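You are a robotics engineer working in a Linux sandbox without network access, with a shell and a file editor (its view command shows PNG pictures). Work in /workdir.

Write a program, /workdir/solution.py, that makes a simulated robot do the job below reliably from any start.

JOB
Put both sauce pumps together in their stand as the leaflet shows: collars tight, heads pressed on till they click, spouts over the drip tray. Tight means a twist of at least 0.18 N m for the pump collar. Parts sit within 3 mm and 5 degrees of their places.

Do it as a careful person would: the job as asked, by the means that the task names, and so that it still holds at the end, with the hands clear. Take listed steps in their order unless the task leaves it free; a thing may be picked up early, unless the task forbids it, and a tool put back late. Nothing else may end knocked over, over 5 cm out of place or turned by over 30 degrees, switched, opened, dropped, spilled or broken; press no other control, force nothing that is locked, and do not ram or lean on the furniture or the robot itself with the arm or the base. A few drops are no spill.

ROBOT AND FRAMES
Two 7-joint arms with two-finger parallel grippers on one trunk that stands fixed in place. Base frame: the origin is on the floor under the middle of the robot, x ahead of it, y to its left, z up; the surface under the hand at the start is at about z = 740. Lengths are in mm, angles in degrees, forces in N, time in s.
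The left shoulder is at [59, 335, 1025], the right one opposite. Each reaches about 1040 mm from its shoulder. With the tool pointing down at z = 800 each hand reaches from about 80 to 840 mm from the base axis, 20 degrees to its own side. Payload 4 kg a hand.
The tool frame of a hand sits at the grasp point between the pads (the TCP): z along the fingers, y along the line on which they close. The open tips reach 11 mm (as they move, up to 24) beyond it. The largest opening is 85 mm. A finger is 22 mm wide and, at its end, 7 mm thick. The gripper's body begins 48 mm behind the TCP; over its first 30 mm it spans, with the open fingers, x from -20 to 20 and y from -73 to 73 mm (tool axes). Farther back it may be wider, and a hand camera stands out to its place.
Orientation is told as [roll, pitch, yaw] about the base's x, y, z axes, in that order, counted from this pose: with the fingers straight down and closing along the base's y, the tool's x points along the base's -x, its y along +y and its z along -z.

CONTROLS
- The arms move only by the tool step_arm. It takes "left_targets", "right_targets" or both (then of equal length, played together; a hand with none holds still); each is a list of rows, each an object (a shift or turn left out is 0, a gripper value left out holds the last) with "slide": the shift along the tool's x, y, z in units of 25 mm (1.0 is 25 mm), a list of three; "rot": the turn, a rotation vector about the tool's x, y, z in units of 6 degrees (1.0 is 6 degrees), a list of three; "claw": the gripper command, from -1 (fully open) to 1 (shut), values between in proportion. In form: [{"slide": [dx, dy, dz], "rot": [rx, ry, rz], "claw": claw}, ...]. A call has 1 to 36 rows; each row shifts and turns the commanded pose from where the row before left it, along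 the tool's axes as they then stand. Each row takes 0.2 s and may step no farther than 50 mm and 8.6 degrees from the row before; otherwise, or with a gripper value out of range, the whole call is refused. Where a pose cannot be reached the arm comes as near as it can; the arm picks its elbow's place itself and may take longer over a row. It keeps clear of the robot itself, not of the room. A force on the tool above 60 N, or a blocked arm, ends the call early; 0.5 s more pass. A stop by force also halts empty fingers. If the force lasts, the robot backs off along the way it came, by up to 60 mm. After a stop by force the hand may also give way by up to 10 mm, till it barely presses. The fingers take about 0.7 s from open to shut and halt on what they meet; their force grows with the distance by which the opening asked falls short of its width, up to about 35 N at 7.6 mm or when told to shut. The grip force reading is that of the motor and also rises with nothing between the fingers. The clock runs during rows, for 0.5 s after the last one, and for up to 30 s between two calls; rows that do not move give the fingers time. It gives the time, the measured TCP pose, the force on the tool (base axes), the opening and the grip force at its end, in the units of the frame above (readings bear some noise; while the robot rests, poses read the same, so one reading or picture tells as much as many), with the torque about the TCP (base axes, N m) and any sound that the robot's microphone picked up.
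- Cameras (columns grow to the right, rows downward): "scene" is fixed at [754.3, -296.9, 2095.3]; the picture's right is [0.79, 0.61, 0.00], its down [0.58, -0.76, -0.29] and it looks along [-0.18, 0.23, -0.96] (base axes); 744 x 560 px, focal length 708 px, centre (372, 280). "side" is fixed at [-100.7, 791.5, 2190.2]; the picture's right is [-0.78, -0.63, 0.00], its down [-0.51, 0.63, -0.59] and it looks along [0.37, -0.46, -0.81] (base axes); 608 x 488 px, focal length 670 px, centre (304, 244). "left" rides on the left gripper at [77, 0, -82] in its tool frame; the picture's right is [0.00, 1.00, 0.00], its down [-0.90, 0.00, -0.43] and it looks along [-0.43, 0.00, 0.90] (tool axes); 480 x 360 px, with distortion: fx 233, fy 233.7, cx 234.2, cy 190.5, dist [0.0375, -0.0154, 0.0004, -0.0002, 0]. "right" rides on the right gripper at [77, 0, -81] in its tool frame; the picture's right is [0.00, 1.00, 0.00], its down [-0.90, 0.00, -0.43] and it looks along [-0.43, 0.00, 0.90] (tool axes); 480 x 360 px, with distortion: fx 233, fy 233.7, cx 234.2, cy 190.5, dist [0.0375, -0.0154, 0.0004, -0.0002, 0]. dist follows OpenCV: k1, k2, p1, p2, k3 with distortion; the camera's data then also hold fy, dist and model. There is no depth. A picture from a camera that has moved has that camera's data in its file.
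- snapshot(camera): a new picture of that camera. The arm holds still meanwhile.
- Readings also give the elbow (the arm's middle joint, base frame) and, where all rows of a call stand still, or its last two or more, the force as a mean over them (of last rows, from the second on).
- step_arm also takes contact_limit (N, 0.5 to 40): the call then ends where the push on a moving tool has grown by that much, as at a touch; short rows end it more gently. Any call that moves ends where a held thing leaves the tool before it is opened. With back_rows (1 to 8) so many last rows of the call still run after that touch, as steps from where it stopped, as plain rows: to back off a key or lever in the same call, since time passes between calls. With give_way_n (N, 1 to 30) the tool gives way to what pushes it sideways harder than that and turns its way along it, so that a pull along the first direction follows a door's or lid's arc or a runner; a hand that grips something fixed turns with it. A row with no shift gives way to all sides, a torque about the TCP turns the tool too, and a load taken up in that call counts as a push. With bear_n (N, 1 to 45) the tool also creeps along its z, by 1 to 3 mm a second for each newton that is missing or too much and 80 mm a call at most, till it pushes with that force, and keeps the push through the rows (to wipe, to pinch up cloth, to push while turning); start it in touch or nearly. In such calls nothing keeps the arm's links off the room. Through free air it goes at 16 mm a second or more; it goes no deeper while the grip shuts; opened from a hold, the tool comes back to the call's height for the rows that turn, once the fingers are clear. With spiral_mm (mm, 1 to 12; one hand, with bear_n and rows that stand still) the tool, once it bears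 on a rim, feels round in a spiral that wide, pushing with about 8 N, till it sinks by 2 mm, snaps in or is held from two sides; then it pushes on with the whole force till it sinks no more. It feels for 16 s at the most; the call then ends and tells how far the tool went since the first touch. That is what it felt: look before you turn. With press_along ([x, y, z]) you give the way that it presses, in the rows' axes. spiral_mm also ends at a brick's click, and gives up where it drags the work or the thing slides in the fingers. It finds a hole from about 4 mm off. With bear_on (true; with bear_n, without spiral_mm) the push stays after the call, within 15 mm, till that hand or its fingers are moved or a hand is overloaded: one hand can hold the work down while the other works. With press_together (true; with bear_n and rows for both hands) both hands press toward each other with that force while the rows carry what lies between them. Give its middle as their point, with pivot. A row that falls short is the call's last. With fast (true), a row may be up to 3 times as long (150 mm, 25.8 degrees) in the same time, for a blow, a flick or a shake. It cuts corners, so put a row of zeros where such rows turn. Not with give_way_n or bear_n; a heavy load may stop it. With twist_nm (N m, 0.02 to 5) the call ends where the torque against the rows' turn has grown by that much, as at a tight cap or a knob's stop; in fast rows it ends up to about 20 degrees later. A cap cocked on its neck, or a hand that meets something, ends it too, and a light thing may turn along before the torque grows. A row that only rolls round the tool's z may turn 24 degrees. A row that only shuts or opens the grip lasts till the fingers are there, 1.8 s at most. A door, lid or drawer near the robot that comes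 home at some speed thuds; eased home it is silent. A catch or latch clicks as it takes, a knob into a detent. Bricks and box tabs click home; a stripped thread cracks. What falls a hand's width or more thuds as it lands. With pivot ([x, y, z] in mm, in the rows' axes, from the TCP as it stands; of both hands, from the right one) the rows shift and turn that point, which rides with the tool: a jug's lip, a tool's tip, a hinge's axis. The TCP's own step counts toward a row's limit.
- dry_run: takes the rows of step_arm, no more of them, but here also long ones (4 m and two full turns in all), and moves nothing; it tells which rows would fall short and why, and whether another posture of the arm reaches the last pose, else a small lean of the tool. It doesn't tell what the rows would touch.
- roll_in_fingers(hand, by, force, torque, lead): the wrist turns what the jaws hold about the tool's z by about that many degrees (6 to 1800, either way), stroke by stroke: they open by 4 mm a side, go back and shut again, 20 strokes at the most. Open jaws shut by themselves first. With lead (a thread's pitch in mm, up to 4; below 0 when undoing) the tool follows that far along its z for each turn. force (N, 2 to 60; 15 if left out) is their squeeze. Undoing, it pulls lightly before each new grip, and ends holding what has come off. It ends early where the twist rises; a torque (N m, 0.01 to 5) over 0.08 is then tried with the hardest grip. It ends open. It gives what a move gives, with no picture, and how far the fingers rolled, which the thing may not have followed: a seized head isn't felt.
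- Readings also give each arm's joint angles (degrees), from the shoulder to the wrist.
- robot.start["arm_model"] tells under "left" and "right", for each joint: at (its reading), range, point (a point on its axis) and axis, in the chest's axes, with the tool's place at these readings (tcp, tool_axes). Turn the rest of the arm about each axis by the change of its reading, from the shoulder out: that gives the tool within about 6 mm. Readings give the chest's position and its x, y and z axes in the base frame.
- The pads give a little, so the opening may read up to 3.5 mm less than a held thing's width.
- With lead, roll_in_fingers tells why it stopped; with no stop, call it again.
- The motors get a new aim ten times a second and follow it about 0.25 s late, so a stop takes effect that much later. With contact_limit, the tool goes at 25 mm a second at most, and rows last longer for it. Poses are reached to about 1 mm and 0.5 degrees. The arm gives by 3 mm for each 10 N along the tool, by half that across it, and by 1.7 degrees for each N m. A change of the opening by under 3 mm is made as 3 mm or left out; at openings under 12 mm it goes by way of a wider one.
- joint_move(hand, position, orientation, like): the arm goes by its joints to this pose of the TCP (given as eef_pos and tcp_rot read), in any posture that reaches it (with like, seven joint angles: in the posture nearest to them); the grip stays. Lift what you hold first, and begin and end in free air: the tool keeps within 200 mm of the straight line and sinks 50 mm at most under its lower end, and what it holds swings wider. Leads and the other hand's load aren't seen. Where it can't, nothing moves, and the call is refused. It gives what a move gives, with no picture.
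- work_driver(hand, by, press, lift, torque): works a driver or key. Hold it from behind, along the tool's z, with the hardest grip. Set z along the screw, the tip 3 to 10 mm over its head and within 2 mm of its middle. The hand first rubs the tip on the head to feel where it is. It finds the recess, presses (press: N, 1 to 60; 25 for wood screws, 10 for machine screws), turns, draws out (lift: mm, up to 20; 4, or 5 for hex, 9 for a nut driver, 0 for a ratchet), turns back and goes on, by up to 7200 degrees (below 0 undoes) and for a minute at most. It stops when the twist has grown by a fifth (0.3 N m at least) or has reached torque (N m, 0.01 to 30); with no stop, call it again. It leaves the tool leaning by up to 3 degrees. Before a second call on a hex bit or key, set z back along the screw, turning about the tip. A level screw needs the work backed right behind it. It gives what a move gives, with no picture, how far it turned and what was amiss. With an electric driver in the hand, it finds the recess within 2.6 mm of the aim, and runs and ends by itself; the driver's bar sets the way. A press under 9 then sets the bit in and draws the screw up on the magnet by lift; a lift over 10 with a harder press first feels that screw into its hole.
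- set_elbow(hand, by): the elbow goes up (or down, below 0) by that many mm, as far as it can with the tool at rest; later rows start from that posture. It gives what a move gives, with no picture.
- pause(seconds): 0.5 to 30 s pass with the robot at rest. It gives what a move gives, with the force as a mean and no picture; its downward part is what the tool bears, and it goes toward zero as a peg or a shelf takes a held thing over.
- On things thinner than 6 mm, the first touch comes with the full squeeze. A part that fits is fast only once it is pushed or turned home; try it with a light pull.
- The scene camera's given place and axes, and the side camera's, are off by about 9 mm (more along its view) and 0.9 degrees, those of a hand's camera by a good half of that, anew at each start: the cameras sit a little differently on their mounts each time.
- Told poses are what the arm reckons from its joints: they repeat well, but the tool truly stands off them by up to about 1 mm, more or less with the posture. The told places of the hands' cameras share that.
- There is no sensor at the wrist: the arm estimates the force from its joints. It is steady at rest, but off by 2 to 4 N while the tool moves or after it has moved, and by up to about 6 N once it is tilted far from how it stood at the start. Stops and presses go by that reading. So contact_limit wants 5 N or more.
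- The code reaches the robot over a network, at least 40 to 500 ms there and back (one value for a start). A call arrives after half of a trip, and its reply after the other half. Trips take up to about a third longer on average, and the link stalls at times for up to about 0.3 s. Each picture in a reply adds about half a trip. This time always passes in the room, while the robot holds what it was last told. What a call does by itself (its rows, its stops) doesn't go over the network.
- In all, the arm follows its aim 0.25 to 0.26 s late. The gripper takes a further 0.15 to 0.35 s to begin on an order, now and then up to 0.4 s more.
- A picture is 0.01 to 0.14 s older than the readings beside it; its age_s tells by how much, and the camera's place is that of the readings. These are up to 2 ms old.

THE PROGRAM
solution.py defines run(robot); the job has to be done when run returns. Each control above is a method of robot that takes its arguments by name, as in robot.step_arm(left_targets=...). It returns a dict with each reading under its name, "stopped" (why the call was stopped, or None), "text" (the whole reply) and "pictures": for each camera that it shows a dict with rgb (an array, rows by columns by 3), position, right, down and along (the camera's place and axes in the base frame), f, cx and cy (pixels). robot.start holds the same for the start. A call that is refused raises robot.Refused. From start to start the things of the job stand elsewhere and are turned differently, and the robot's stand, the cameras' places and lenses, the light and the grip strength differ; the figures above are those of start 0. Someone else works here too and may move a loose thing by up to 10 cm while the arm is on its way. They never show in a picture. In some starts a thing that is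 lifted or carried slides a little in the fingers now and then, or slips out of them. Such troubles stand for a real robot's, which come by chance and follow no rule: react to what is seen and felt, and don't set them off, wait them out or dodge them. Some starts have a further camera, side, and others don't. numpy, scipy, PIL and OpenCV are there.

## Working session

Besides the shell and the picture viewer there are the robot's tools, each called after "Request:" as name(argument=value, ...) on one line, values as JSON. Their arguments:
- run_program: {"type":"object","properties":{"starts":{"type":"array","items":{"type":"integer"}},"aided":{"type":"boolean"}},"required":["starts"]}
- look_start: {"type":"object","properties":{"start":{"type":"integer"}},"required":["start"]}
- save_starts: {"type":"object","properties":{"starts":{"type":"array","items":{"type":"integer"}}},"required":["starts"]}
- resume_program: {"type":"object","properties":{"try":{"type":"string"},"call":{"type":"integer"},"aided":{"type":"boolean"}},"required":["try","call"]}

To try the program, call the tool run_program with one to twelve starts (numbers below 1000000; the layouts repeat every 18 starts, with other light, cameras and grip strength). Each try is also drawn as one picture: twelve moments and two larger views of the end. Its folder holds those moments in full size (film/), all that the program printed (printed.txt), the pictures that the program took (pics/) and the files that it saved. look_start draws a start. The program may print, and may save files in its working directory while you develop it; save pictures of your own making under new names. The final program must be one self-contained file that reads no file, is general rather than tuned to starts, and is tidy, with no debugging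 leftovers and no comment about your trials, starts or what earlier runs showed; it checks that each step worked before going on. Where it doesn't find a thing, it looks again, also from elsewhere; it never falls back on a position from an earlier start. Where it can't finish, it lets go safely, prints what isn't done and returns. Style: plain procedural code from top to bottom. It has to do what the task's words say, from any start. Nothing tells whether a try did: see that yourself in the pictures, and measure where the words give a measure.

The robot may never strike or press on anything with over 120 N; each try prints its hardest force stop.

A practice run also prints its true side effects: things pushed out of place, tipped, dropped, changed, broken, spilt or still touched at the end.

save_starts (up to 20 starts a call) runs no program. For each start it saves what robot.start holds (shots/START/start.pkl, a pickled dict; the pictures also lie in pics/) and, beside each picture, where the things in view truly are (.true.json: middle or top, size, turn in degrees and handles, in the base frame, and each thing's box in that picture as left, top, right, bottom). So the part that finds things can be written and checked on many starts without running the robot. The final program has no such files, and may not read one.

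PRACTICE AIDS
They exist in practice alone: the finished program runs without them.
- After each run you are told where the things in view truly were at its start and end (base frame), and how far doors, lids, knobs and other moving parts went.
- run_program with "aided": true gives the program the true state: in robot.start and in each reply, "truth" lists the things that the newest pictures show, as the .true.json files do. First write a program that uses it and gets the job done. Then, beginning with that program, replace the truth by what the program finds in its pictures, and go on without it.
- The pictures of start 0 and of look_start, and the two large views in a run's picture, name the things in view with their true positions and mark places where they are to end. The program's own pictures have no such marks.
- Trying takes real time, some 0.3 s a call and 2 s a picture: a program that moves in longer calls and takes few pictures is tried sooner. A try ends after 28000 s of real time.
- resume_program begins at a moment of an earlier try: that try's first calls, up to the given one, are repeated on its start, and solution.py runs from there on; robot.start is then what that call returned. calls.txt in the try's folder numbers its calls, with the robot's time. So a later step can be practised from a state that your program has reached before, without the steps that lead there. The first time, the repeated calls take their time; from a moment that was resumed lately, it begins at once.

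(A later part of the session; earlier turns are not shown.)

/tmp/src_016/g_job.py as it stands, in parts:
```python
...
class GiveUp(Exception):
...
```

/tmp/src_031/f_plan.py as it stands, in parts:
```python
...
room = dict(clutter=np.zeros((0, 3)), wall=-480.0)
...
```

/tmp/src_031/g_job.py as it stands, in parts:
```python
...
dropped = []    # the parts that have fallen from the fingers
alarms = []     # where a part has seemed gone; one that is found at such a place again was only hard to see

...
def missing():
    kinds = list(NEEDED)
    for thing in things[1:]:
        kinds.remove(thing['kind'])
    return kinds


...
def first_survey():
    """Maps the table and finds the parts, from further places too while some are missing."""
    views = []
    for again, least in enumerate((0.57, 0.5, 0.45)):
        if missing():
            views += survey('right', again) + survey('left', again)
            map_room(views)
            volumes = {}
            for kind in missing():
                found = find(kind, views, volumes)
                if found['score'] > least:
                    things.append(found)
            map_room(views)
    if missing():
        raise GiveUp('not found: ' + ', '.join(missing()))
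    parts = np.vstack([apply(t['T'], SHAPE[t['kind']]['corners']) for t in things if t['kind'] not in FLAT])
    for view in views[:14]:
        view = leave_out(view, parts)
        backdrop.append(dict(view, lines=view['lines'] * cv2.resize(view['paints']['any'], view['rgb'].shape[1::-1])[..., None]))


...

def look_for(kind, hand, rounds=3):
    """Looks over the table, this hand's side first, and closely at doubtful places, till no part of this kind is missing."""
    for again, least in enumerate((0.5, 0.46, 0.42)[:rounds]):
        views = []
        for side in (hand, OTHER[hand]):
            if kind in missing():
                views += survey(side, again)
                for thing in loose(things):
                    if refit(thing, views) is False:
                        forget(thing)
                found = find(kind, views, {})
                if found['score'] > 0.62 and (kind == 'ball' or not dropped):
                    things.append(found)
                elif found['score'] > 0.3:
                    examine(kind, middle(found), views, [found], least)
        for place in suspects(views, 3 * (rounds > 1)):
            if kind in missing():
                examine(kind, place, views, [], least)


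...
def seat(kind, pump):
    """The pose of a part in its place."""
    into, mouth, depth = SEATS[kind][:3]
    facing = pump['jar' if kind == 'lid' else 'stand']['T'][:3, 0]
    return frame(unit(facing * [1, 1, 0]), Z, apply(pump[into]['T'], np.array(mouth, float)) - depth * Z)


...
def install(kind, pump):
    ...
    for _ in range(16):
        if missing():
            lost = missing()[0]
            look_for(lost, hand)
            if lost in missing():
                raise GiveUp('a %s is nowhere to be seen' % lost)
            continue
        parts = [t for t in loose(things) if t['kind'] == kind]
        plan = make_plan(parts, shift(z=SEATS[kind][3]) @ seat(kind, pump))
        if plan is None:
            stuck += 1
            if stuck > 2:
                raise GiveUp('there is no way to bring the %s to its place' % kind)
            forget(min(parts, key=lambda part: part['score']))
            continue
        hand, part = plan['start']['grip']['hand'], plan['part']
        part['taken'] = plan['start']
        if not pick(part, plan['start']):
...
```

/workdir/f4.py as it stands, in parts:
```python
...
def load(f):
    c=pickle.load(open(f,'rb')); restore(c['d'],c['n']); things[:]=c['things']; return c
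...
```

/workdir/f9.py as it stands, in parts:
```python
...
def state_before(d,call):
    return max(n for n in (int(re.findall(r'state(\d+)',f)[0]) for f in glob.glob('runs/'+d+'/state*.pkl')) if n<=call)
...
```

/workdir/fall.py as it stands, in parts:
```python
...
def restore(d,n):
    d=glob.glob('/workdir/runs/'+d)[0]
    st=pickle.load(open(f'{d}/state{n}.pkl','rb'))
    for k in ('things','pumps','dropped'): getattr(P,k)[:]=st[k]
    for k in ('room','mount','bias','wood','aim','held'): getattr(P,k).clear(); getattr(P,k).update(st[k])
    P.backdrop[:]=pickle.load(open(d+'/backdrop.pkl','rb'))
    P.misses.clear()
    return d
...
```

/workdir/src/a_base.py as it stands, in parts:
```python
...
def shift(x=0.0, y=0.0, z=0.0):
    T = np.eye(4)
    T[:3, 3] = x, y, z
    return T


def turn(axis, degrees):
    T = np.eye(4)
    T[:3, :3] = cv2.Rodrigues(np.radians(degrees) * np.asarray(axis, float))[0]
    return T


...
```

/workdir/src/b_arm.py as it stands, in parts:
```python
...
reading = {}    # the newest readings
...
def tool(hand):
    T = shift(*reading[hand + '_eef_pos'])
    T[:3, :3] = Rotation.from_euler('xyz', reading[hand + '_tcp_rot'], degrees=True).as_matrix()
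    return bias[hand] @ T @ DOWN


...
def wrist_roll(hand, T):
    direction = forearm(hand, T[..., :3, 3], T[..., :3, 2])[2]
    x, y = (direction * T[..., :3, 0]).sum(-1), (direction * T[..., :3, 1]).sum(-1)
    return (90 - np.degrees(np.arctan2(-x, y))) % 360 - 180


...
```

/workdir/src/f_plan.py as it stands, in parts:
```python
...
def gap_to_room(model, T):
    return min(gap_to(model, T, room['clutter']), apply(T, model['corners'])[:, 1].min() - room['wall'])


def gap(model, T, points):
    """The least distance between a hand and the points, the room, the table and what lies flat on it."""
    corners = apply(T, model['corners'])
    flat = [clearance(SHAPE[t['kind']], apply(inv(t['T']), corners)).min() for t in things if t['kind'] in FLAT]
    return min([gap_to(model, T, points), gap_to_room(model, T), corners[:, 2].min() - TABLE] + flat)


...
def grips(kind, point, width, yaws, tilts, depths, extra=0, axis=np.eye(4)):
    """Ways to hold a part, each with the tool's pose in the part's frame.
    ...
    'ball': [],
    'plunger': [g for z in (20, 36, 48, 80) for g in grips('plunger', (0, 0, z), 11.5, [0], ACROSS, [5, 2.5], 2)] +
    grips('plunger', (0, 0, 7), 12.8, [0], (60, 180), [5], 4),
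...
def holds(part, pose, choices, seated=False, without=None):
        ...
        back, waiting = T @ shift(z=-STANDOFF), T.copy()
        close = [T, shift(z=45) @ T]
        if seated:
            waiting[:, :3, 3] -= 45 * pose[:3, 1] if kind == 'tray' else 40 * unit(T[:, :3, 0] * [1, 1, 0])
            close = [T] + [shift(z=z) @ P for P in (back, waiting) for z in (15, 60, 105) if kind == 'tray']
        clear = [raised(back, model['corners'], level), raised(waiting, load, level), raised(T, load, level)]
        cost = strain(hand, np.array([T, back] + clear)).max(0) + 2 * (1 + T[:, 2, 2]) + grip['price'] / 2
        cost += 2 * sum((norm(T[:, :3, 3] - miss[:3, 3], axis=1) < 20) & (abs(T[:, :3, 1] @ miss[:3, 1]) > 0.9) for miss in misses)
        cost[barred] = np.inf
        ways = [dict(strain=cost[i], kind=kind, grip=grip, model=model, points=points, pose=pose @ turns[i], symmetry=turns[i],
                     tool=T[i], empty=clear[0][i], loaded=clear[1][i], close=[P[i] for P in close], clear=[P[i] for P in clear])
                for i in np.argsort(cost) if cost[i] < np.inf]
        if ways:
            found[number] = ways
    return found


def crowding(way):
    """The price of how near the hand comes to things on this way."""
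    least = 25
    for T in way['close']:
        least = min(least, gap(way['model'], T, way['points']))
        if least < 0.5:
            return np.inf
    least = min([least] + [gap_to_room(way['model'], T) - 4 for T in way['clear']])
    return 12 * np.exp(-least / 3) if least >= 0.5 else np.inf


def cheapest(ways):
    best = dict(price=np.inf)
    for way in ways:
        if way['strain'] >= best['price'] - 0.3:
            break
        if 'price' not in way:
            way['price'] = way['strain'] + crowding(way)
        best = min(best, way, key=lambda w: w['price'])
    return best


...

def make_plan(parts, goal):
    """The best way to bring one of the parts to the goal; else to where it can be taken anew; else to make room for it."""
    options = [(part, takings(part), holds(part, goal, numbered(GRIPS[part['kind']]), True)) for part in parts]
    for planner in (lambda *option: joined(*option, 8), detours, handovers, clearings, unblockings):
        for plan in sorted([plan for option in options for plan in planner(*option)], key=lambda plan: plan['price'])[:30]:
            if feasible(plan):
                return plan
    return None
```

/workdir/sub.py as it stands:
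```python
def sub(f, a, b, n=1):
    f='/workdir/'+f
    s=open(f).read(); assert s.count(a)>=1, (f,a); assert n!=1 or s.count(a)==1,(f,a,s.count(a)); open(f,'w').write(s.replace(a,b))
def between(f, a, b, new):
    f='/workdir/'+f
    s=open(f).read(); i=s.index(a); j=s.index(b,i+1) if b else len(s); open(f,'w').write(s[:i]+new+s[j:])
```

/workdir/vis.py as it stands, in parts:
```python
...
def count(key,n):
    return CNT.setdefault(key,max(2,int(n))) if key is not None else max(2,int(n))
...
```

```bash
cd /workdir && cat > p1.py <<'EOF'
from sub import *
between('src/f_plan.py','def crowding(','def cheapest(','''def crowding(way):
    """The price of how near the hand comes to things on this way."""
    least = 25
    for T in way['close']:
        least = min(least, gap(way['model'], T, way['points']))
        if least < room['least gap']:
            return np.inf
    least = min([least] + [gap_to_room(way['model'], T) - 4 for T in way['clear']])
    return np.inf if least < room['least gap'] else 12 * np.exp(-least / 3)


''')
sub('src/f_plan.py',"""def make_plan(parts, goal):
    \"\"\"The best way to bring one of the parts to the goal; else to where it can be taken anew; else to make room for it.\"\"\"
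""","""def make_plan(parts, goal, least_gap):
    \"\"\"The best way to bring one of the parts to the goal; else to where it can be taken anew; else to make room for it.\"\"\"
    room['least gap'] = least_gap
""")
sub('src/f_plan.py',"""        cost[barred] = np.inf
""","""        cost += ((abs(wrist_roll(hand, T) - wrist_roll(hand, clear[0])) - 25).clip(0) / 15) ** 2
        cost[barred] = np.inf
""")
sub('src/f_plan.py',"for z in (20, 36, 48, 80) for g in grips('plunger'","for z in (20, 36, 48, 80, 88) for g in grips('plunger'")
sub('src/g_job.py',"""alarms = [] ""","""put_off = []    # missing parts that are not needed yet and may lie hidden under others
alarms = [] """)
sub('src/g_job.py',"""        if missing():
            lost = missing()[0]
            look_for(lost, hand)
            if lost in missing():
                raise GiveUp('a %s is nowhere to be seen' % lost)
            continue
""","""        lost = next((lost for lost in missing() if lost == kind or lost not in put_off), None)
        if lost:
            look_for(lost, hand, 3 if lost == kind else 2)
            if lost == kind and lost in missing():
                raise GiveUp('a %s is nowhere to be seen' % lost)
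            put_off.extend(missing().count(lost) * [lost])
            continue
""")
sub('src/g_job.py',"@ seat(kind, pump))\n        if plan is None:","@ seat(kind, pump), -2 if stuck else 0.5)\n        if plan is None:")
sub('src/g_job.py',"def look_for(kind, hand, rounds=3):","def look_for(kind, hand, rounds):")
EOF
python3 p1.py; cat > f39.py <<'EOF'
from f9 import *
d=restore('032_start260',state_before('032_start260',500))
L=pickle.load(open(d+'/log.pkl','rb'))
P.reading.update(L[514][2]); T=P.tool('left'); 
for r in L[515][1]['left_targets']:
    if r: T=T@shift(*np.array(r['slide'])*25)@turn(np.array(r['rot'])*6,1)
P.reading.update(L[515][2]); print(T[:3,3],P.tool('left')[:3,3],len(L[515][1]['left_targets']),L[515][2]['stopped']); print(L[515][2]['text']); print(L[516][1])
EOF
python3 f39.py
```

```text
[ 536.34   88.98 1055.78] [ 536.14   88.65 1056.72] 4 None
time: 1222.2
left_eef_pos: [536.7, 88.8, 1056.8]
left_tcp_rot: [62.0, -13.6, -125.3]
left_contact_force: [6.5, 0.2, 0.6]
left_torque: [-0.16, 0.85, -0.89]
left_width: 46.9
left_grasp_force: 0.2
left_joint angles: [23.9, 10.4, 14.6, 129.9, -120.2, 35.5, 34.1]
left_elbow: [132.7, 304.1, 1438.0]
right_eef_pos: [539.4, 59.3, 1050.2]
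right_tcp_rot: [62.0, -59.3, -10.6]
right_contact_force: [-1.7, -3.3, -2.7]
right_torque: [0.27, -0.34, 0.39]
right_width: 27.1
right_grasp_force: 42.7
right_joint angles: [-17.4, 45.3, -63.7, 123.6, 6.7, -36.1, -170.7]
right_elbow: [339.1, -426.9, 1325.0]
left joints allow a turn about the tool's z of: [140.0, -270.0]
chest position: [0.0, 0.1, 1024.7]
chest axes: [[1.0, 0.0, 0.0], [0.0, 1.0, 0.0], [0.0, 0.0, 1.0]]
hardest press of base, trunk or arm so far: 44 N
stops so far: 1
{'left_targets': [{'claw': -0.09411764705882364}, {}]}
```

```bash
cd /workdir && ls && cat build.sh && cat force.json; wc -l src/*.py; cat src/a_base.py src/b_arm.py
```

```text
__pycache__
bodies.pkl
body.py
build.sh
cal.pkl
cases.pkl
col.pkl
dev.py
exp1.py
exp2.py
exp3.py
f1.py
f10.py
f11.py
f12.py
f13.py
f14.py
f15.py
f16.py
f17.py
f18.py
f19.py
f2.py
f20.py
f21.py
f22.py
f23.py
f24.py
f25.py
f26.py
f27.py
f28.py
f29.py
f2s.py
f3.py
f30.py
f31.py
f32.py
f33.py
f34.py
f35.py
f36.py
f37.py
f38.py
f39.py
f4.py
f5.py
f6.py
f7.py
f8.py
f9.py
fall.py
fing.pkl
force.json
force.off
force_late.json
g1.pkl
g1.py
g2.py
g3.pkl
g3.py
g4.py
geo.py
ih.pkl
lib0.py
lib1.py
mont.py
off.py
ortho.py
p1.py
par.sh
pics
prog.py
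rec.py
res.py
runs
shots
solution.py
src
start0
sub.py
t1.py
t10.py
t10b.py
t11.py
t12.py
t13.py
t14.py
t15.py
t16.py
t17.py
t18.py
t19.py
t2.py
t20.py
t21.py
t22.py
t23.py
t24.py
t25.py
t26.py
t27.py
t28.py
t29.py
t3.py
t30.py
t31.py
t32.py
t33.py
t34.py
t35.py
t36.py
t37.py
t38.py
t39.py
t4.py
t40.py
t41.py
t5.py
t6.py
t7.py
t8.py
t9.py
tf.sh
tg.sh
trace.txt
tv.sh
v
vis.py
cd /workdir && cat src/*.py dev.py > solution.py && python -m py_compile solution.py && python -m pyflakes solution.py 2>/dev/null | head
{"jar":0.2,"lid":0.25,"barrel":0.3,"ball":0.0,"plunger":0.2,"collar":0.1,"head":0.3,"tray":0.4}
   76 src/a_base.py
  127 src/b_arm.py
  176 src/c_shape.py
  179 src/d_see.py
  354 src/e_find.py
  358 src/f_plan.py
  658 src/g_job.py
 1928 total
"""Assembles the two sauce pumps in their stand, in the order of the leaflet.

Parts are found and measured by fitting their outlines to pictures of the hand cameras.
Lengths are in mm, angles in degrees; a pose is a 4 x 4 matrix in the base frame.
"""
import itertools

import cv2
import numpy as np
from scipy.spatial import cKDTree
from scipy.spatial.transform import Rotation

X, Y, Z = np.eye(3)
inv = np.linalg.inv
norm = np.linalg.norm

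HANDS = ('left', 'right')
SIDE = {'left': 1, 'right': -1}
OTHER = {'left': 'right', 'right': 'left'}
SHOULDER = {hand: np.array([59, 335 * SIDE[hand], 1025]) for hand in HANDS}
UPPER_ARM, FOREARM, WRIST = 421, 314.5, 309.5       # the last is from the wrist to the TCP
TABLE = 740.0


class GiveUp(Exception):
    pass


# ---------------------------------------------------------------- poses

def unit(v):
    return v / (norm(v, axis=-1, keepdims=True) + 1e-12)


def shift(x=0.0, y=0.0, z=0.0):
    T = np.eye(4)
    T[:3, 3] = x, y, z
    return T


def turn(axis, degrees):
    T = np.eye(4)
    T[:3, :3] = cv2.Rodrigues(np.radians(degrees) * np.asarray(axis, float))[0]
    return T


def frame(x_axis, z_axis, origin):
    T = shift(*origin)
    T[:3, :3] = np.stack([x_axis, np.cross(z_axis, x_axis), z_axis], 1)
    return T


def nudge(d):
    """The pose of a small motion: three shifts, then a rotation vector in degrees."""
    return shift(*d[:3]) @ turn(d[3:], 1)


def motion(T):
    """The inverse of nudge."""
    return np.r_[T[:3, 3], Rotation.from_matrix(T[:3, :3]).as_rotvec(degrees=True)]


def apply(T, points):
    return points @ T[:3, :3].T + T[:3, 3]


def angle(a, b):
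    return np.degrees(np.arccos(np.clip((unit(a) * unit(b)).sum(-1), -1, 1)))


def lattice(*ranges):
    return np.array(list(itertools.product(*ranges)), float)


DOWN = turn(Y, 180)

# ---------------------------------------------------------------- arms

robot = None
reading = {}    # the newest readings
aim = {}        # the pose that each hand has been told to take
replies = []    # the text of every reply
bias = {hand: np.eye(4) for hand in HANDS}      # how each arm stands off its told poses
room = dict(clutter=np.zeros((0, 3)), wall=-480.0)      # till the room has been mapped, the wall is taken to be close


def call(name, **arguments):
    reading.update(getattr(robot, name)(**arguments))
    replies.append(reading['text'])
    return reading


def tool(hand):
    T = shift(*reading[hand + '_eef_pos'])
    T[:3, :3] = Rotation.from_euler('xyz', reading[hand + '_tcp_rot'], degrees=True).as_matrix()
    return bias[hand] @ T @ DOWN


def forearm(hand, point, along):
    """Elbow, stretch of the arm and direction of the forearm, with the elbow up."""
    shoulder, wrist = SHOULDER[hand], point - WRIST * along
    stretch = norm(wrist - shoulder, axis=-1, keepdims=True)
    out = (wrist - shoulder) / stretch
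    ahead = np.minimum((UPPER_ARM ** 2 - FOREARM ** 2 + stretch ** 2) / (2 * stretch), UPPER_ARM - 1)
    elbow = shoulder + ahead * out + np.sqrt(UPPER_ARM ** 2 - ahead ** 2) * unit(Z - out[..., 2:] * out)
    return elbow, stretch[..., 0], unit(wrist - elbow)


def wrist_roll(hand, T):
    direction = forearm(hand, T[..., :3, 3], T[..., :3, 2])[2]
    x, y = (direction * T[..., :3, 0]).sum(-1), (direction * T[..., :3, 1]).sum(-1)
    return (90 - np.degrees(np.arctan2(-x, y))) % 360 - 180


def pose_with_roll(hand, point, along, roll):
    hinge = unit(np.cross(forearm(hand, point, along)[2], along))
    return frame(hinge, along, point) @ turn(Z, roll + 90)


def rows_through(start, poses, step=40.0, swing=8.0):
    rows = []
    for goal in poses:
        d = motion(inv(start) @ goal)
        count = int(max(1, np.ceil(norm(d[:3]) / step), np.ceil(norm(d[3:]) / swing)))
        for i in range(count):
            slide = d[:3] @ turn(d[3:], i / count)[:3, :3] / count
            rows.append({'slide': (slide / 25).tolist(), 'rot': (d[3:] / count / 6).tolist()})
        start = goal
    return rows


def move(hand, *poses, step=40.0, **options):
    """Goes through the poses on straight lines; returns why the arm stopped early, or None."""
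    rows = rows_through(aim[hand], poses, step) + [{}]
    for i in range(0, len(rows), 36):
        stopped = call('step_arm', **{hand + '_targets': rows[i:i + 36]}, **options)['stopped']
        if stopped:
            break
    error = motion(inv(poses[-1]) @ tool(hand))
    if stopped or 'bear_n' in options or norm(error[:3]) > 3 or norm(error[3:]) > 2:
        aim[hand] = tool(hand)
    else:
        aim[hand] = poses[-1] @ nudge(0.3 * error)
    return stopped


def set_fingers(hand, width):
    call('step_arm', **{hand + '_targets': [{'claw': float(np.clip(1 - 2 * width / 85, -1, 1))}, {}]})
    return reading[hand + '_width']


def at_least(values, limit):
    """The values along a way, raised to a line between the first and the last of them, each cut down to the limit."""
    return np.maximum(values, np.linspace(*np.minimum(values[[0, -1]], limit), len(values)))


def sweep(hand, start, goal, roll=None):
    """Poses on the way to a goal, turning the way round that the wrist allows; roll is its angle at the start.

    The way is nearly straight, but the wrist keeps away from the shoulder, stays bent and swivels evenly.
    """
    rolls = wrist_roll(hand, start), wrist_roll(hand, goal)
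    if roll is not None:
        rolls = rolls[0] + 360 * round((roll - rolls[0]) / 360), rolls[1]
    count = int(2 + max(norm(goal[:3, 3] - start[:3, 3]) / 34, abs(rolls[1] - rolls[0]) / 6.5,
                        angle(start[:3, 2], goal[:3, 2]) / 5))
    alongs = unit(np.linspace(start[:3, 2], goal[:3, 2], count))
    wrists = np.linspace(start[:3, 3], goal[:3, 3], count) - WRIST * alongs
    x, y, _ = (wrists - SHOULDER[hand]).T
    wrists[:, 0] += np.sqrt((at_least(np.hypot(x, y), 300) ** 2 - y ** 2).clip(0)) - abs(x)
    ahead, sideways = forearm(hand, wrists, 0)[2], unit(np.cross(Z, wrists - SHOULDER[hand]))
    down = np.cross(sideways, ahead)
    bends = np.radians(at_least(angle(ahead, alongs), 35))[:, None]
    swivels = np.linspace(*np.arctan2((alongs * sideways).sum(1), (alongs * down).sum(1))[[0, -1]], count)[:, None]
    alongs = np.cos(bends) * ahead + np.sin(bends) * (np.cos(swivels) * down + np.sin(swivels) * sideways)
    return [pose_with_roll(hand, *pose) for pose in zip(wrists + WRIST * alongs, alongs, np.linspace(*rolls, count))][1:]


def strain(hand, T):
    """How near each of the poses lies to the limits of the arm, and its elbow to the wall; infinite beyond them."""
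    elbow, stretch, direction = forearm(hand, T[..., :3, 3], T[..., :3, 2])
    bend, roll = angle(direction, T[..., :3, 2]), abs(wrist_roll(hand, T))
    spare = elbow[..., 1] - room['wall'] - 60 * (1 + T[..., 2, 2])      # it strays farther when the hand leans
    over = np.array([(stretch - 680) / 25, (bend - 85) / 10, (35 - bend) / 12, (roll - 100) / 25, (100 - spare) / 15])
    within = (280 < stretch) & (stretch < 728) & (bend < 106) & (roll < 160) & (spare > 70)
    return np.where(within, (over.clip(0) ** 2).sum(0) + roll / 200, np.inf)


def in_reach(hand, poses):
    rows = rows_through(aim[hand], poses, 5000, 360)
    try:
        return 'fall short' not in robot.dry_run(**{hand + '_targets': rows})['text']
    except robot.Refused:
        return False


def keep_elbow_up(hand):
    T = tool(hand)
    off = np.array(reading[hand + '_elbow']) - forearm(hand, T[:3, 3], T[:3, 2])[0]
    if norm(off) > 70 or off[1] * SIDE[hand] > (15 if reading[hand + '_elbow'][1] < -370 else 40):
        call('set_elbow', hand=hand, by=max(-off[2], 0) + 10)
        aim[hand] = tool(hand)
```

```bash
cd /workdir && cat src/c_shape.py src/d_see.py
```

```text
# ---------------------------------------------------------------- shapes

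def box(width, depth, bottom, top, x=0.0, y=0.0, edges='tbs', hole=None):
    """A solid; edges names those that show in pictures: top, bottom, sides."""
    return dict(T=shift(x, y, (bottom + top) / 2), half=np.array([width, depth, top - bottom]) / 2,
                round=False, edges=edges, hole=hole)


def rod(radius, bottom, top, x=0.0, y=0.0, edges='tbs', hole=None):
    return dict(box(2 * radius, 2 * radius, bottom, top, x, y, edges, hole), round=True)


def pipe(radius, start, end):
    start, end = np.array(start, float), np.array(end, float)
    return dict(rod(radius, 0, norm(end - start), edges='s'), T=frame(X, unit(end - start), (start + end) / 2))


def rectangle(width, depth, z, x=0.0, y=0.0):
    return box(width, depth, z, z, x, y, 't')


def line(a, b, gap):
    count = max(2, int(norm(b - a) / gap))
    return a + np.outer(np.arange(count) + 0.5, b - a) / count, np.tile(unit(b - a), (count, 1))


def creases(solid, gap):
    """Points on the sharp edges of a solid, with the directions of these edges."""
    a, b, c = solid['half']
    levels = [z for z, name in ((c, 't'), (-c, 'b')) if name in solid['edges']]
    pieces = []
    if solid['round']:
        t = np.linspace(0, 2 * np.pi, max(12, int(2 * np.pi * a / gap)), endpoint=False)
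        ring = np.c_[np.cos(t), np.sin(t), 0 * t]
        pieces += [(a * ring + z * Z, np.cross(Z, ring)) for z in levels]
    else:
        corners = np.array([[a, b, 0], [-a, b, 0], [-a, -b, 0], [a, -b, 0]])
        for i, corner in enumerate(corners):
            pieces += [line(corner + z * Z, corners[i - 1] + z * Z, gap) for z in levels]
            if 's' in solid['edges']:
                pieces.append(line(corner - c * Z, corner + c * Z, gap))
    return [(apply(solid['T'], p), t @ solid['T'][:3, :3].T) for p, t in pieces]


def filling(solid, gap, inset):
    """A lattice of points through a solid, kept back from its outer faces by inset."""
    half = np.maximum(solid['half'] - inset, 0)
    steps = [np.linspace(-h, h, 1 + int(np.ceil(2 * h / gap))) for h in half]
    points = np.stack(np.meshgrid(*steps), -1).reshape(-1, 3)
    if solid['round']:
        points[:, :2] *= (abs(points[:, :2]).max(1) / (norm(points[:, :2], axis=1) + 1e-9))[:, None]
    points = apply(solid['T'], points)
    if solid['hole']:
        hole = solid['hole']
        local = abs(apply(inv(hole['T']), points)) / (hole['half'] + 1e-6)
        across = norm(local[:, :2], axis=1) if hole['round'] else local[:, :2].max(1)
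        points = points[(across >= 1) | (local[:, 2] > 1)]
    return points


def spread(points, count=60):
    """So many of the points, each as far as can be from those before it."""
    chosen, distance = [0], np.inf
    while len(chosen) < count:
        distance = np.minimum(distance, norm(points - points[chosen[-1]], axis=1))
        chosen.append(distance.argmax())
    return points[chosen]


def shape(solids, gap=2.0, ball=False):
    holes = [s['hole'] or box(0, 0, 0, 0) for s in solids]
    pieces = [piece for s in solids for q in (s, s['hole']) if q for piece in creases(q, gap)]
    both = solids + holes
    inside = np.vstack([filling(s, max(3, s['half'].max() / 12), 2) for s in solids])
    whole = np.vstack([filling(s, max(5, s['half'].max() / 7), 0) for s in solids])
    return dict(solids=solids, gap=gap, ball=ball, creases=pieces,
                into=inv(np.array([s['T'] for s in both])), half=np.array([s['half'] for s in both]),
                round=np.array([s['round'] for s in both]),
                inside=spread(inside), bulk=whole, middle=whole.mean(0),
                corners=np.vstack([apply(s['T'], s['half'] * lattice(*[(-1, 1)] * 3)) for s in solids]))


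def hidden(model, points, eye):
    """Which points the model hides from the eye; both are given in the model's frame."""
    count = len(model['solids'])
    half = (model['half'] + np.repeat([-0.08, 0.08], count)[:, None]).clip(0)[:, None]
    p = points @ model['into'][:, :3, :3].transpose(0, 2, 1) + model['into'][:, None, :3, 3]
    d = (model['into'][:, :3, :3] @ eye + model['into'][:, :3, 3])[:, None] - p + 1e-9
    near, far = -p / d - half / abs(d), -p / d + half / abs(d)
    a = d[..., 0] ** 2 + d[..., 1] ** 2
    b = (p[..., 0] * d[..., 0] + p[..., 1] * d[..., 1]) / a
    root = np.sqrt((b * b - (p[..., 0] ** 2 + p[..., 1] ** 2 - half[..., 0] ** 2) / a).clip(0))
    circle = model['round'][:, None]
    enter = np.maximum(np.where(circle, -b - root, np.maximum(near[..., 0], near[..., 1])), near[..., 2]).clip(0)
    leave = np.minimum(np.where(circle, -b + root, np.minimum(far[..., 0], far[..., 1])), far[..., 2]).clip(None, 1)
    in_hole = np.minimum(leave[:count], leave[count:]) - np.maximum(enter[:count], enter[count:])
    return (leave[:count] - enter[:count] - in_hole.clip(0) > 1e-4).any(0)


def clearance(model, points):
    """How far each of the points, given in the model's frame, lies outside it; holes count as filled."""
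    count = len(model['solids'])
    p = abs(points @ model['into'][:count, :3, :3].transpose(0, 2, 1) + model['into'][:count, None, :3, 3])
    p[model['round'][:count], :, :2] = norm(p[model['round'][:count], :, :2], axis=2, keepdims=True) * [1, 0]
    p -= model['half'][:count, None]
    return (norm(p.clip(0), axis=2) + p.max(2).clip(None, 0)).min(0)


def outline(model, eye):
    """The model's edges as the eye sees them: points and directions."""
    if model['ball']:
        along = unit(eye)
        facing = frame(unit(np.cross(along, X + 0.01 * Y)), along, (0, 0, 0))
        return creases(dict(rod(7, 0, 0, edges='t'), T=facing), 1.5)[0]
    pieces = list(model['creases'])
    for solid, into in zip(model['solids'], model['into']):
        if solid['round'] and 's' in solid['edges']:
            radius, _, half = solid['half']
            x, y, _ = apply(into, eye)
            for sign in (1, -1):
                t = np.arctan2(y, x) + sign * np.arccos(min(1, radius / np.hypot(x, y)))
                ends = apply(solid['T'], np.array([[radius * np.cos(t), radius * np.sin(t), z] for z in (-half, half)]))
                pieces.append(line(*ends, model['gap']))
    points, directions = (np.vstack(column) for column in zip(*pieces))
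    seen = ~hidden(model, points, eye)
    return points[seen], directions[seen]


def fingertip(width):
    """How far the fingers reach beyond the TCP."""
    return np.sqrt(57.5 ** 2 - (np.clip(width, 0, 86) / 2 - 5.5) ** 2) - 33


def gripper(shut, opened):
    """The space that the hand takes while its fingers go between two openings; the first nine boxes show in its pictures."""
    tip, inner, outer = fingertip(shut), shut / 2, opened / 2
    back = fingertip(opened)
    fingers = [box(across, outer + out - inner + inward, rear, front, y=side * (outer + out + inner - inward) / 2)
               for across, inward, out, rear, front in ((22, 0, 7, back - 7, tip), (22, 0, 13, back - 38, tip - 7),
                                                        (39, np.clip(inner - 7, 0, 8), 15, back - 55, tip - 38),
                                                        (27, 0, 31, back - 68, tip - 44))
               for side in (1, -1)]
    return fingers + [box(39, 2 * min(outer + 48, 73), -95, back - 68), box(76, 88, -150, -85),
                      box(26, 60, -120, -76, x=-45), box(62, 34, -112, -73, x=69),
                      box(135, 100, -180, -143, x=18), box(104, 104, -370, -150)]


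POCKET_X, POCKET_Y, TRAY_Y = 48.0, 37.2, -53.8
JAR = shape([box(54, 74, 0, 78, hole=box(48.7, 69.5, 3, 78))], 3)
SHAPE = {
    'stand': shape([box(181, 163.6, 0, 8.3, edges='t'), rectangle(155.3, 46.5, 12.2, 0, TRAY_Y),
                    box(159.3, 51.4, 8.3, 12.2, 0, TRAY_Y, '', box(151.4, 42.7, 8.3, 12.2, 0, TRAY_Y, 'b'))] +
                   [s for x in (-POCKET_X, POCKET_X) for s in (
                       box(66.1, 86, 8.3, 45, x, POCKET_Y, hole=box(56.2, 76, 8.3, 45, x, POCKET_Y, 'b')),
                       rectangle(59.7, 79.5, 45, x, POCKET_Y), rectangle(65.1, 16.9, 8.4, x, -16.9))], 4),
    'strawberry jar': JAR,
    'chocolate jar': JAR,
    'lid': shape([box(47, 67, 0, 6), box(58, 78, 6, 8.3, edges='tb'), rod(15.6, 8.3, 24, hole=rod(12, 0, 24))]),
    'barrel': shape([rod(10.9, 0, 85), rod(15, 85, 93, hole=rod(8.7, 85, 93, edges='t'))]),
    'ball': shape([rod(6, -5, 5, edges='')], ball=True),
    'plunger': shape([rod(6.4, 0, 13), rod(5.8, 13, 62.8, edges='s'), rod(13.5, 62.8, 66.5),
                      rod(5.6, 66.5, 91), rod(4, 91, 102)]),
    'collar': shape([rod(21, 0, 26.6, hole=rod(7, 0, 26.6, edges='t'))]),
    'head': shape([rod(11.7, 0, 22), rod(17, 22, 26.3), pipe(3.8, (0, -11.7, 17), (0, -83.6, 14.3)),
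                   pipe(3.8, (0, -83.6, 14.3), (0, -85.5, 4.2))]),
    'tray': shape([box(149.3, 39.8, 0, 17), rectangle(141.4, 34.6, 17)], 3),
    'top of jar': shape([rectangle(48.7, 69.5, 78)]),
    'top of collar': shape([rod(7, 26.6, 26.6, edges='t')], 1.5),
    'top of tray': shape([rectangle(130, 27, 17), rectangle(130, 33, 17)]),
}
for hand in HANDS:
    out = 65 * SIDE[hand]
    SHAPE[hand + ' mat'] = shape([box(329, 209, 0, 10, edges='t'), rod(9, 10, 14, 15, -out, 't', rod(6, 10, 14, 15, -out, 't')),
                                  rod(16, 10, 38, 15, out, 'ts', rod(12, 10, 38, 15, out, 't')),
                                  rod(12.5, 10, 38, 15, 0, 'ts', rod(8, 10, 38, 15, 0, 't'))], 3)

# ---------------------------------------------------------------- pictures

mount = {}      # each hand camera's pose in its tool frame


def make_view(picture, hand, tool_pose, width):
    K = np.array([[picture['f'], 0, picture['cx']], [0, picture.get('fy', picture['f']), picture['cy']], [0, 0, 1]])
    rgb = np.asarray(picture['rgb'], np.uint8)
    maps = cv2.initUndistortRectifyMap(K, np.array(picture.get('dist', np.zeros(5)), float), None, K,
                                       rgb.shape[1::-1], cv2.CV_32FC1)
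    rgb = cv2.remap(rgb, *maps, cv2.INTER_CUBIC, borderMode=cv2.BORDER_REPLICATE)
    smooth = cv2.GaussianBlur(rgb.astype(np.float32), (0, 0), 0.6)
    mixed = smooth @ np.array([[0.33, 0.8, 0.4], [0.34, -0.8, 0.4], [0.33, 0, -0.8]], np.float32)
    gx, gy = cv2.Scharr(mixed, -1, 1, 0, scale=1 / 32), cv2.Scharr(mixed, -1, 0, 1, scale=1 / 32)
    tensor = np.dstack([(gx * gx).sum(2), (gx * gy).sum(2), (gy * gy).sum(2)])
    tensor /= (cv2.GaussianBlur(smooth.mean(2), (0, 0), 8)[..., None] + 30) ** 2
    told = shift(*picture['position'])
    told[:3, :3] = Rotation.from_matrix(np.array([picture[k] for k in ('right', 'down', 'along')]).T).as_matrix()
    mount.setdefault(hand, inv(tool_pose) @ told)
    lines = np.dstack([tensor[..., 0] - tensor[..., 2], 2 * tensor[..., 1]])
    lines = cv2.GaussianBlur(lines / (norm(lines, axis=2, keepdims=True) + 0.03 ** 2), (0, 0), 1.0)
    return dict(hand=hand, K=K, own=np.eye(4), tool=tool_pose, rgb=rgb, tensor=tensor, lines=lines,
                fingers=shape(gripper(width, width + 1)[:9], 1000))


def camera(view):
    return view['tool'] @ mount[view['hand']] @ view['own']


def project(view, points):
    """Pixels of points given in the camera's frame."""
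    K = view['K']
    return points[..., :2] / np.maximum(points[..., 2:], 1) * [K[0, 0], K[1, 1]] + K[:2, 2]


def sample(image, pixels, how=cv2.INTER_LINEAR):
    return cv2.remap(image, pixels.astype(np.float32), None, how)


def body(kind, pose):
    return dict(kind=kind, T=pose, edges=0)


def middle(thing):
    return apply(thing['T'], SHAPE[thing['kind']]['middle'])


def bulk(thing):
    return apply(thing['T'], SHAPE[thing['kind']]['bulk'])


def visible_edges(view, thing, others=()):
    """The thing's edge points that the view shows: in its own frame, as pixels, and their normals there."""
    cam = camera(view)
    relative = inv(cam) @ thing['T']
    points, directions = outline(SHAPE[thing['kind']], inv(relative)[:3, 3])
    pixels = project(view, apply(relative, points))
    keep = (pixels > 4).all(1) & (pixels < np.array(view['rgb'].shape[1::-1]) - 5).all(1)
    if 'unknown' in view:
        keep[keep] = view['unknown'][tuple(np.rint(pixels[keep]).astype(int).T[::-1])] > 0
    covers = [(view['fingers'], view['tool'])] + [(SHAPE[o['kind']], o['T']) for o in others if o is not thing]
    for model, pose in covers:
        if keep.any():
            keep[keep] = ~hidden(model, apply(inv(pose) @ thing['T'], points[keep]), apply(inv(pose), cam[:3, 3]))
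    keep = np.flatnonzero(keep)
    keep = keep[np.sort(np.unique(np.rint(pixels[keep] / 1.4) @ [1, 1000], return_index=True)[1])]
    points, pixels = points[keep], pixels[keep]
    along = unit(project(view, apply(relative, points + 0.1 * directions[keep])) - pixels)
    return points, pixels, along[:, ::-1] * [1, -1]


def match_edges(view, pixels, normals, blur):
    """For each pixel, how far along its normal the picture has an edge, and how surely."""
    steps = np.arange(-int(3 * blur + 2), int(3 * blur + 2) + 0.1, 0.5)
    J = sample(view['tensor'], pixels[:, None] + steps[:, None] * normals[:, None], cv2.INTER_CUBIC)
    nx, ny = normals[:, :1], normals[:, 1:]
    across = J[..., 0] * nx ** 2 + 2 * J[..., 1] * nx * ny + J[..., 2] * ny ** 2
    strength = (across - 4 * (J[..., 0] + J[..., 2] - across)).clip(0)[:, 1:-1]
    g = np.sqrt(across.clip(1e-9))
    a, b, c = g[:, :-2], g[:, 1:-1], g[:, 2:]
    peak = (b > a) & (b >= c)
    place = steps[1:-1] + np.where(peak, 0.25 * (a - c) / np.minimum(a - 2 * b + c, -1e-9), 0)
    weight = peak * strength / (strength + 0.02 ** 2) * np.exp(-0.5 * (place / blur) ** 2)
    total = weight.sum(1)
    return (weight * place).sum(1) / (total + 1e-9), total


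def edge_equations(view, thing, others, blur):
    """Pixel errors of a thing's edges, their weights, and how they change as the thing or the camera moves."""
    points, pixels, normals = visible_edges(view, thing, others)
    if len(points) < 5:
        return np.zeros(0), np.zeros(0), np.zeros((0, 6)), np.zeros((0, 6))
    errors, sureness = match_edges(view, pixels, normals, blur)
    relative = inv(camera(view)) @ thing['T']
    seen = apply(relative, points)
    g = normals * view['K'].diagonal()[:2] / seen[:, 2:]
    g = np.c_[g, -(g * seen[:, :2]).sum(1) / seen[:, 2]]
    h = g @ relative[:3, :3]
    return (errors, sureness, np.c_[h, np.radians(np.cross(points, h))], -np.c_[g, np.radians(np.cross(seen, g))])


def fit(thing, views, blurs, slack, others=(), home=None, about=None):
    """Moves a thing onto its edges in the views and returns the share of its outline that they bear out.

    slack tells how far (mm and degrees, in the frame about) it is expected to lie from the pose home.
    """
    home = thing['T'] if home is None else home
    M = inv(shift(*middle(thing)) if about is None else about) @ thing['T']
    carry = np.block([[M[:3, :3], np.radians(np.cross(M[:3, 3], M[:3, :3], axisb=0).T)], [np.zeros((3, 3)), M[:3, :3]]])
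    prior = carry.T @ np.diag(1 / np.array(slack, float) ** 2) @ carry
    support = 0.0
    for blur in blurs:
        errors, sureness, J, _ = (np.concatenate(c) for c in zip(*(edge_equations(v, thing, others, blur) for v in views)))
        if len(errors) < 8:
            return 0.0
        weights = sureness / (sureness + 0.15) / (0.6 + 0.3 * blur) ** 2
        pull = J.T @ (weights * errors) + prior @ motion(inv(thing['T']) @ home)
        thing['T'] = thing['T'] @ nudge(np.linalg.solve(J.T @ (J * weights[:, None]) + prior, pull))
        support, thing['edges'] = np.minimum(sureness, 1).mean(), len(errors)
    return support


def shifted_pixels(view, points, shifts):
    """Pixels (shift, point) of points in the base frame under each of the shifts."""
    into = view['K'] @ inv(camera(view))[:3]
    a, b = (points @ into[:, :3].T + into[:, 3]).astype(np.float32), (shifts @ into[:, :3].T).astype(np.float32)
    depth = np.maximum(a[:, 2] + b[:, 2:], 1)
    return cv2.merge([(a[:, i] + b[:, i:i + 1]) / depth for i in (0, 1)])


def edge_scores(thing, views, shifts, others=(), most=70):
    """How well the thing's edges lie along those of the views, under each of the shifts."""
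    total, count = np.zeros(len(shifts)), 20
    for view in views:
        points, _, normals = visible_edges(view, thing, others)
        if len(points) > 5:
            every = 1 + len(points) // most
            points, (nx, ny) = points[::every], normals[::every].T
            lines = sample(view['lines'], shifted_pixels(view, apply(thing['T'], points), shifts))
            total += lines.reshape(len(shifts), -1) @ np.c_[nx * nx - ny * ny, 2 * nx * ny].ravel().astype(np.float32)
            count += len(points)
    return total / count


def calibrate(views, stand):
    """Fits the stand together with the cameras' mounts, the arms' biases and each view's own small error."""
    homes = [stand['T']] + [mount[hand] for hand in HANDS] + [np.eye(4)] * (2 + len(views))
    poses = homes[:5] + [view['own'] for view in views]
    told = [view['tool'] for view in views]
    slacks = [(20, 20, 0.5, 0.2, 0.2, 5)] + [(4, 4, 8, 0.4, 0.4, 0.4)] * 2 + [(1, 1, 0.5, 0.01, 0.01, 0.01)] * 2
    prior = 1 / np.ravel(slacks + [(0.4, 0.4, 0.4, 0.06, 0.06, 0.06)] * len(views)) ** 2
    for blur in (1, 1, 1, 0.7, 0.7, 0.7):
        A = np.diag(prior)
        b = prior * np.concatenate([motion(inv(pose) @ home) for pose, home in zip(poses, homes)])
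        for i, view in enumerate(views, 5):
            errors, sureness, by_stand, by_camera = edge_equations(view, stand, (), blur)
            weights = sureness / (sureness + 0.15) / (1 + 0.5 * blur) ** 2
            J = np.c_[by_stand, by_camera, -by_stand[:, :3] @ stand['T'][:3, :3].T, 0 * by_stand[:, 3:], by_camera]
            side = HANDS.index(view['hand'])
            at = (6 * np.array([[0], [1 + side], [3 + side], [i]]) + np.arange(6)).ravel()
            A[np.ix_(at, at)] += J.T @ (J * weights[:, None])
            b[at] += J.T @ (weights * errors)
        poses = [pose @ nudge(d) for pose, d in zip(poses, np.linalg.solve(A, b).reshape(-1, 6))]
        stand['T'] = poses[0]
        mount.update(zip(HANDS, poses[1:3]))
        bias.update(zip(HANDS, poses[3:5]))
        for view, T, own in zip(views, told, poses[5:]):
            view.update(tool=bias[view['hand']] @ T, own=own)


def spot(stand, view):
    """Where a view that may be well off its told place shows the stand: the support and the pose."""
    shifts = lattice(np.arange(-24, 25, 2), np.arange(-24, 25, 2), np.arange(-10, 11, 5))
    tries = []
    for yaw in (-2, 0, 2):
        seen = body('stand', stand['T'] @ turn(Z, yaw))
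        seen['T'] = shift(*shifts[edge_scores(seen, [view], shifts, most=200).argmax()]) @ seen['T']
        tries.append((fit(seen, [view], (2, 1.5, 1.5, 1, 1, 1, 0.7, 0.7), (5, 5, 5, 0.6, 0.6, 2)), seen['T']))
    return max(tries, key=lambda t: t[0])
```

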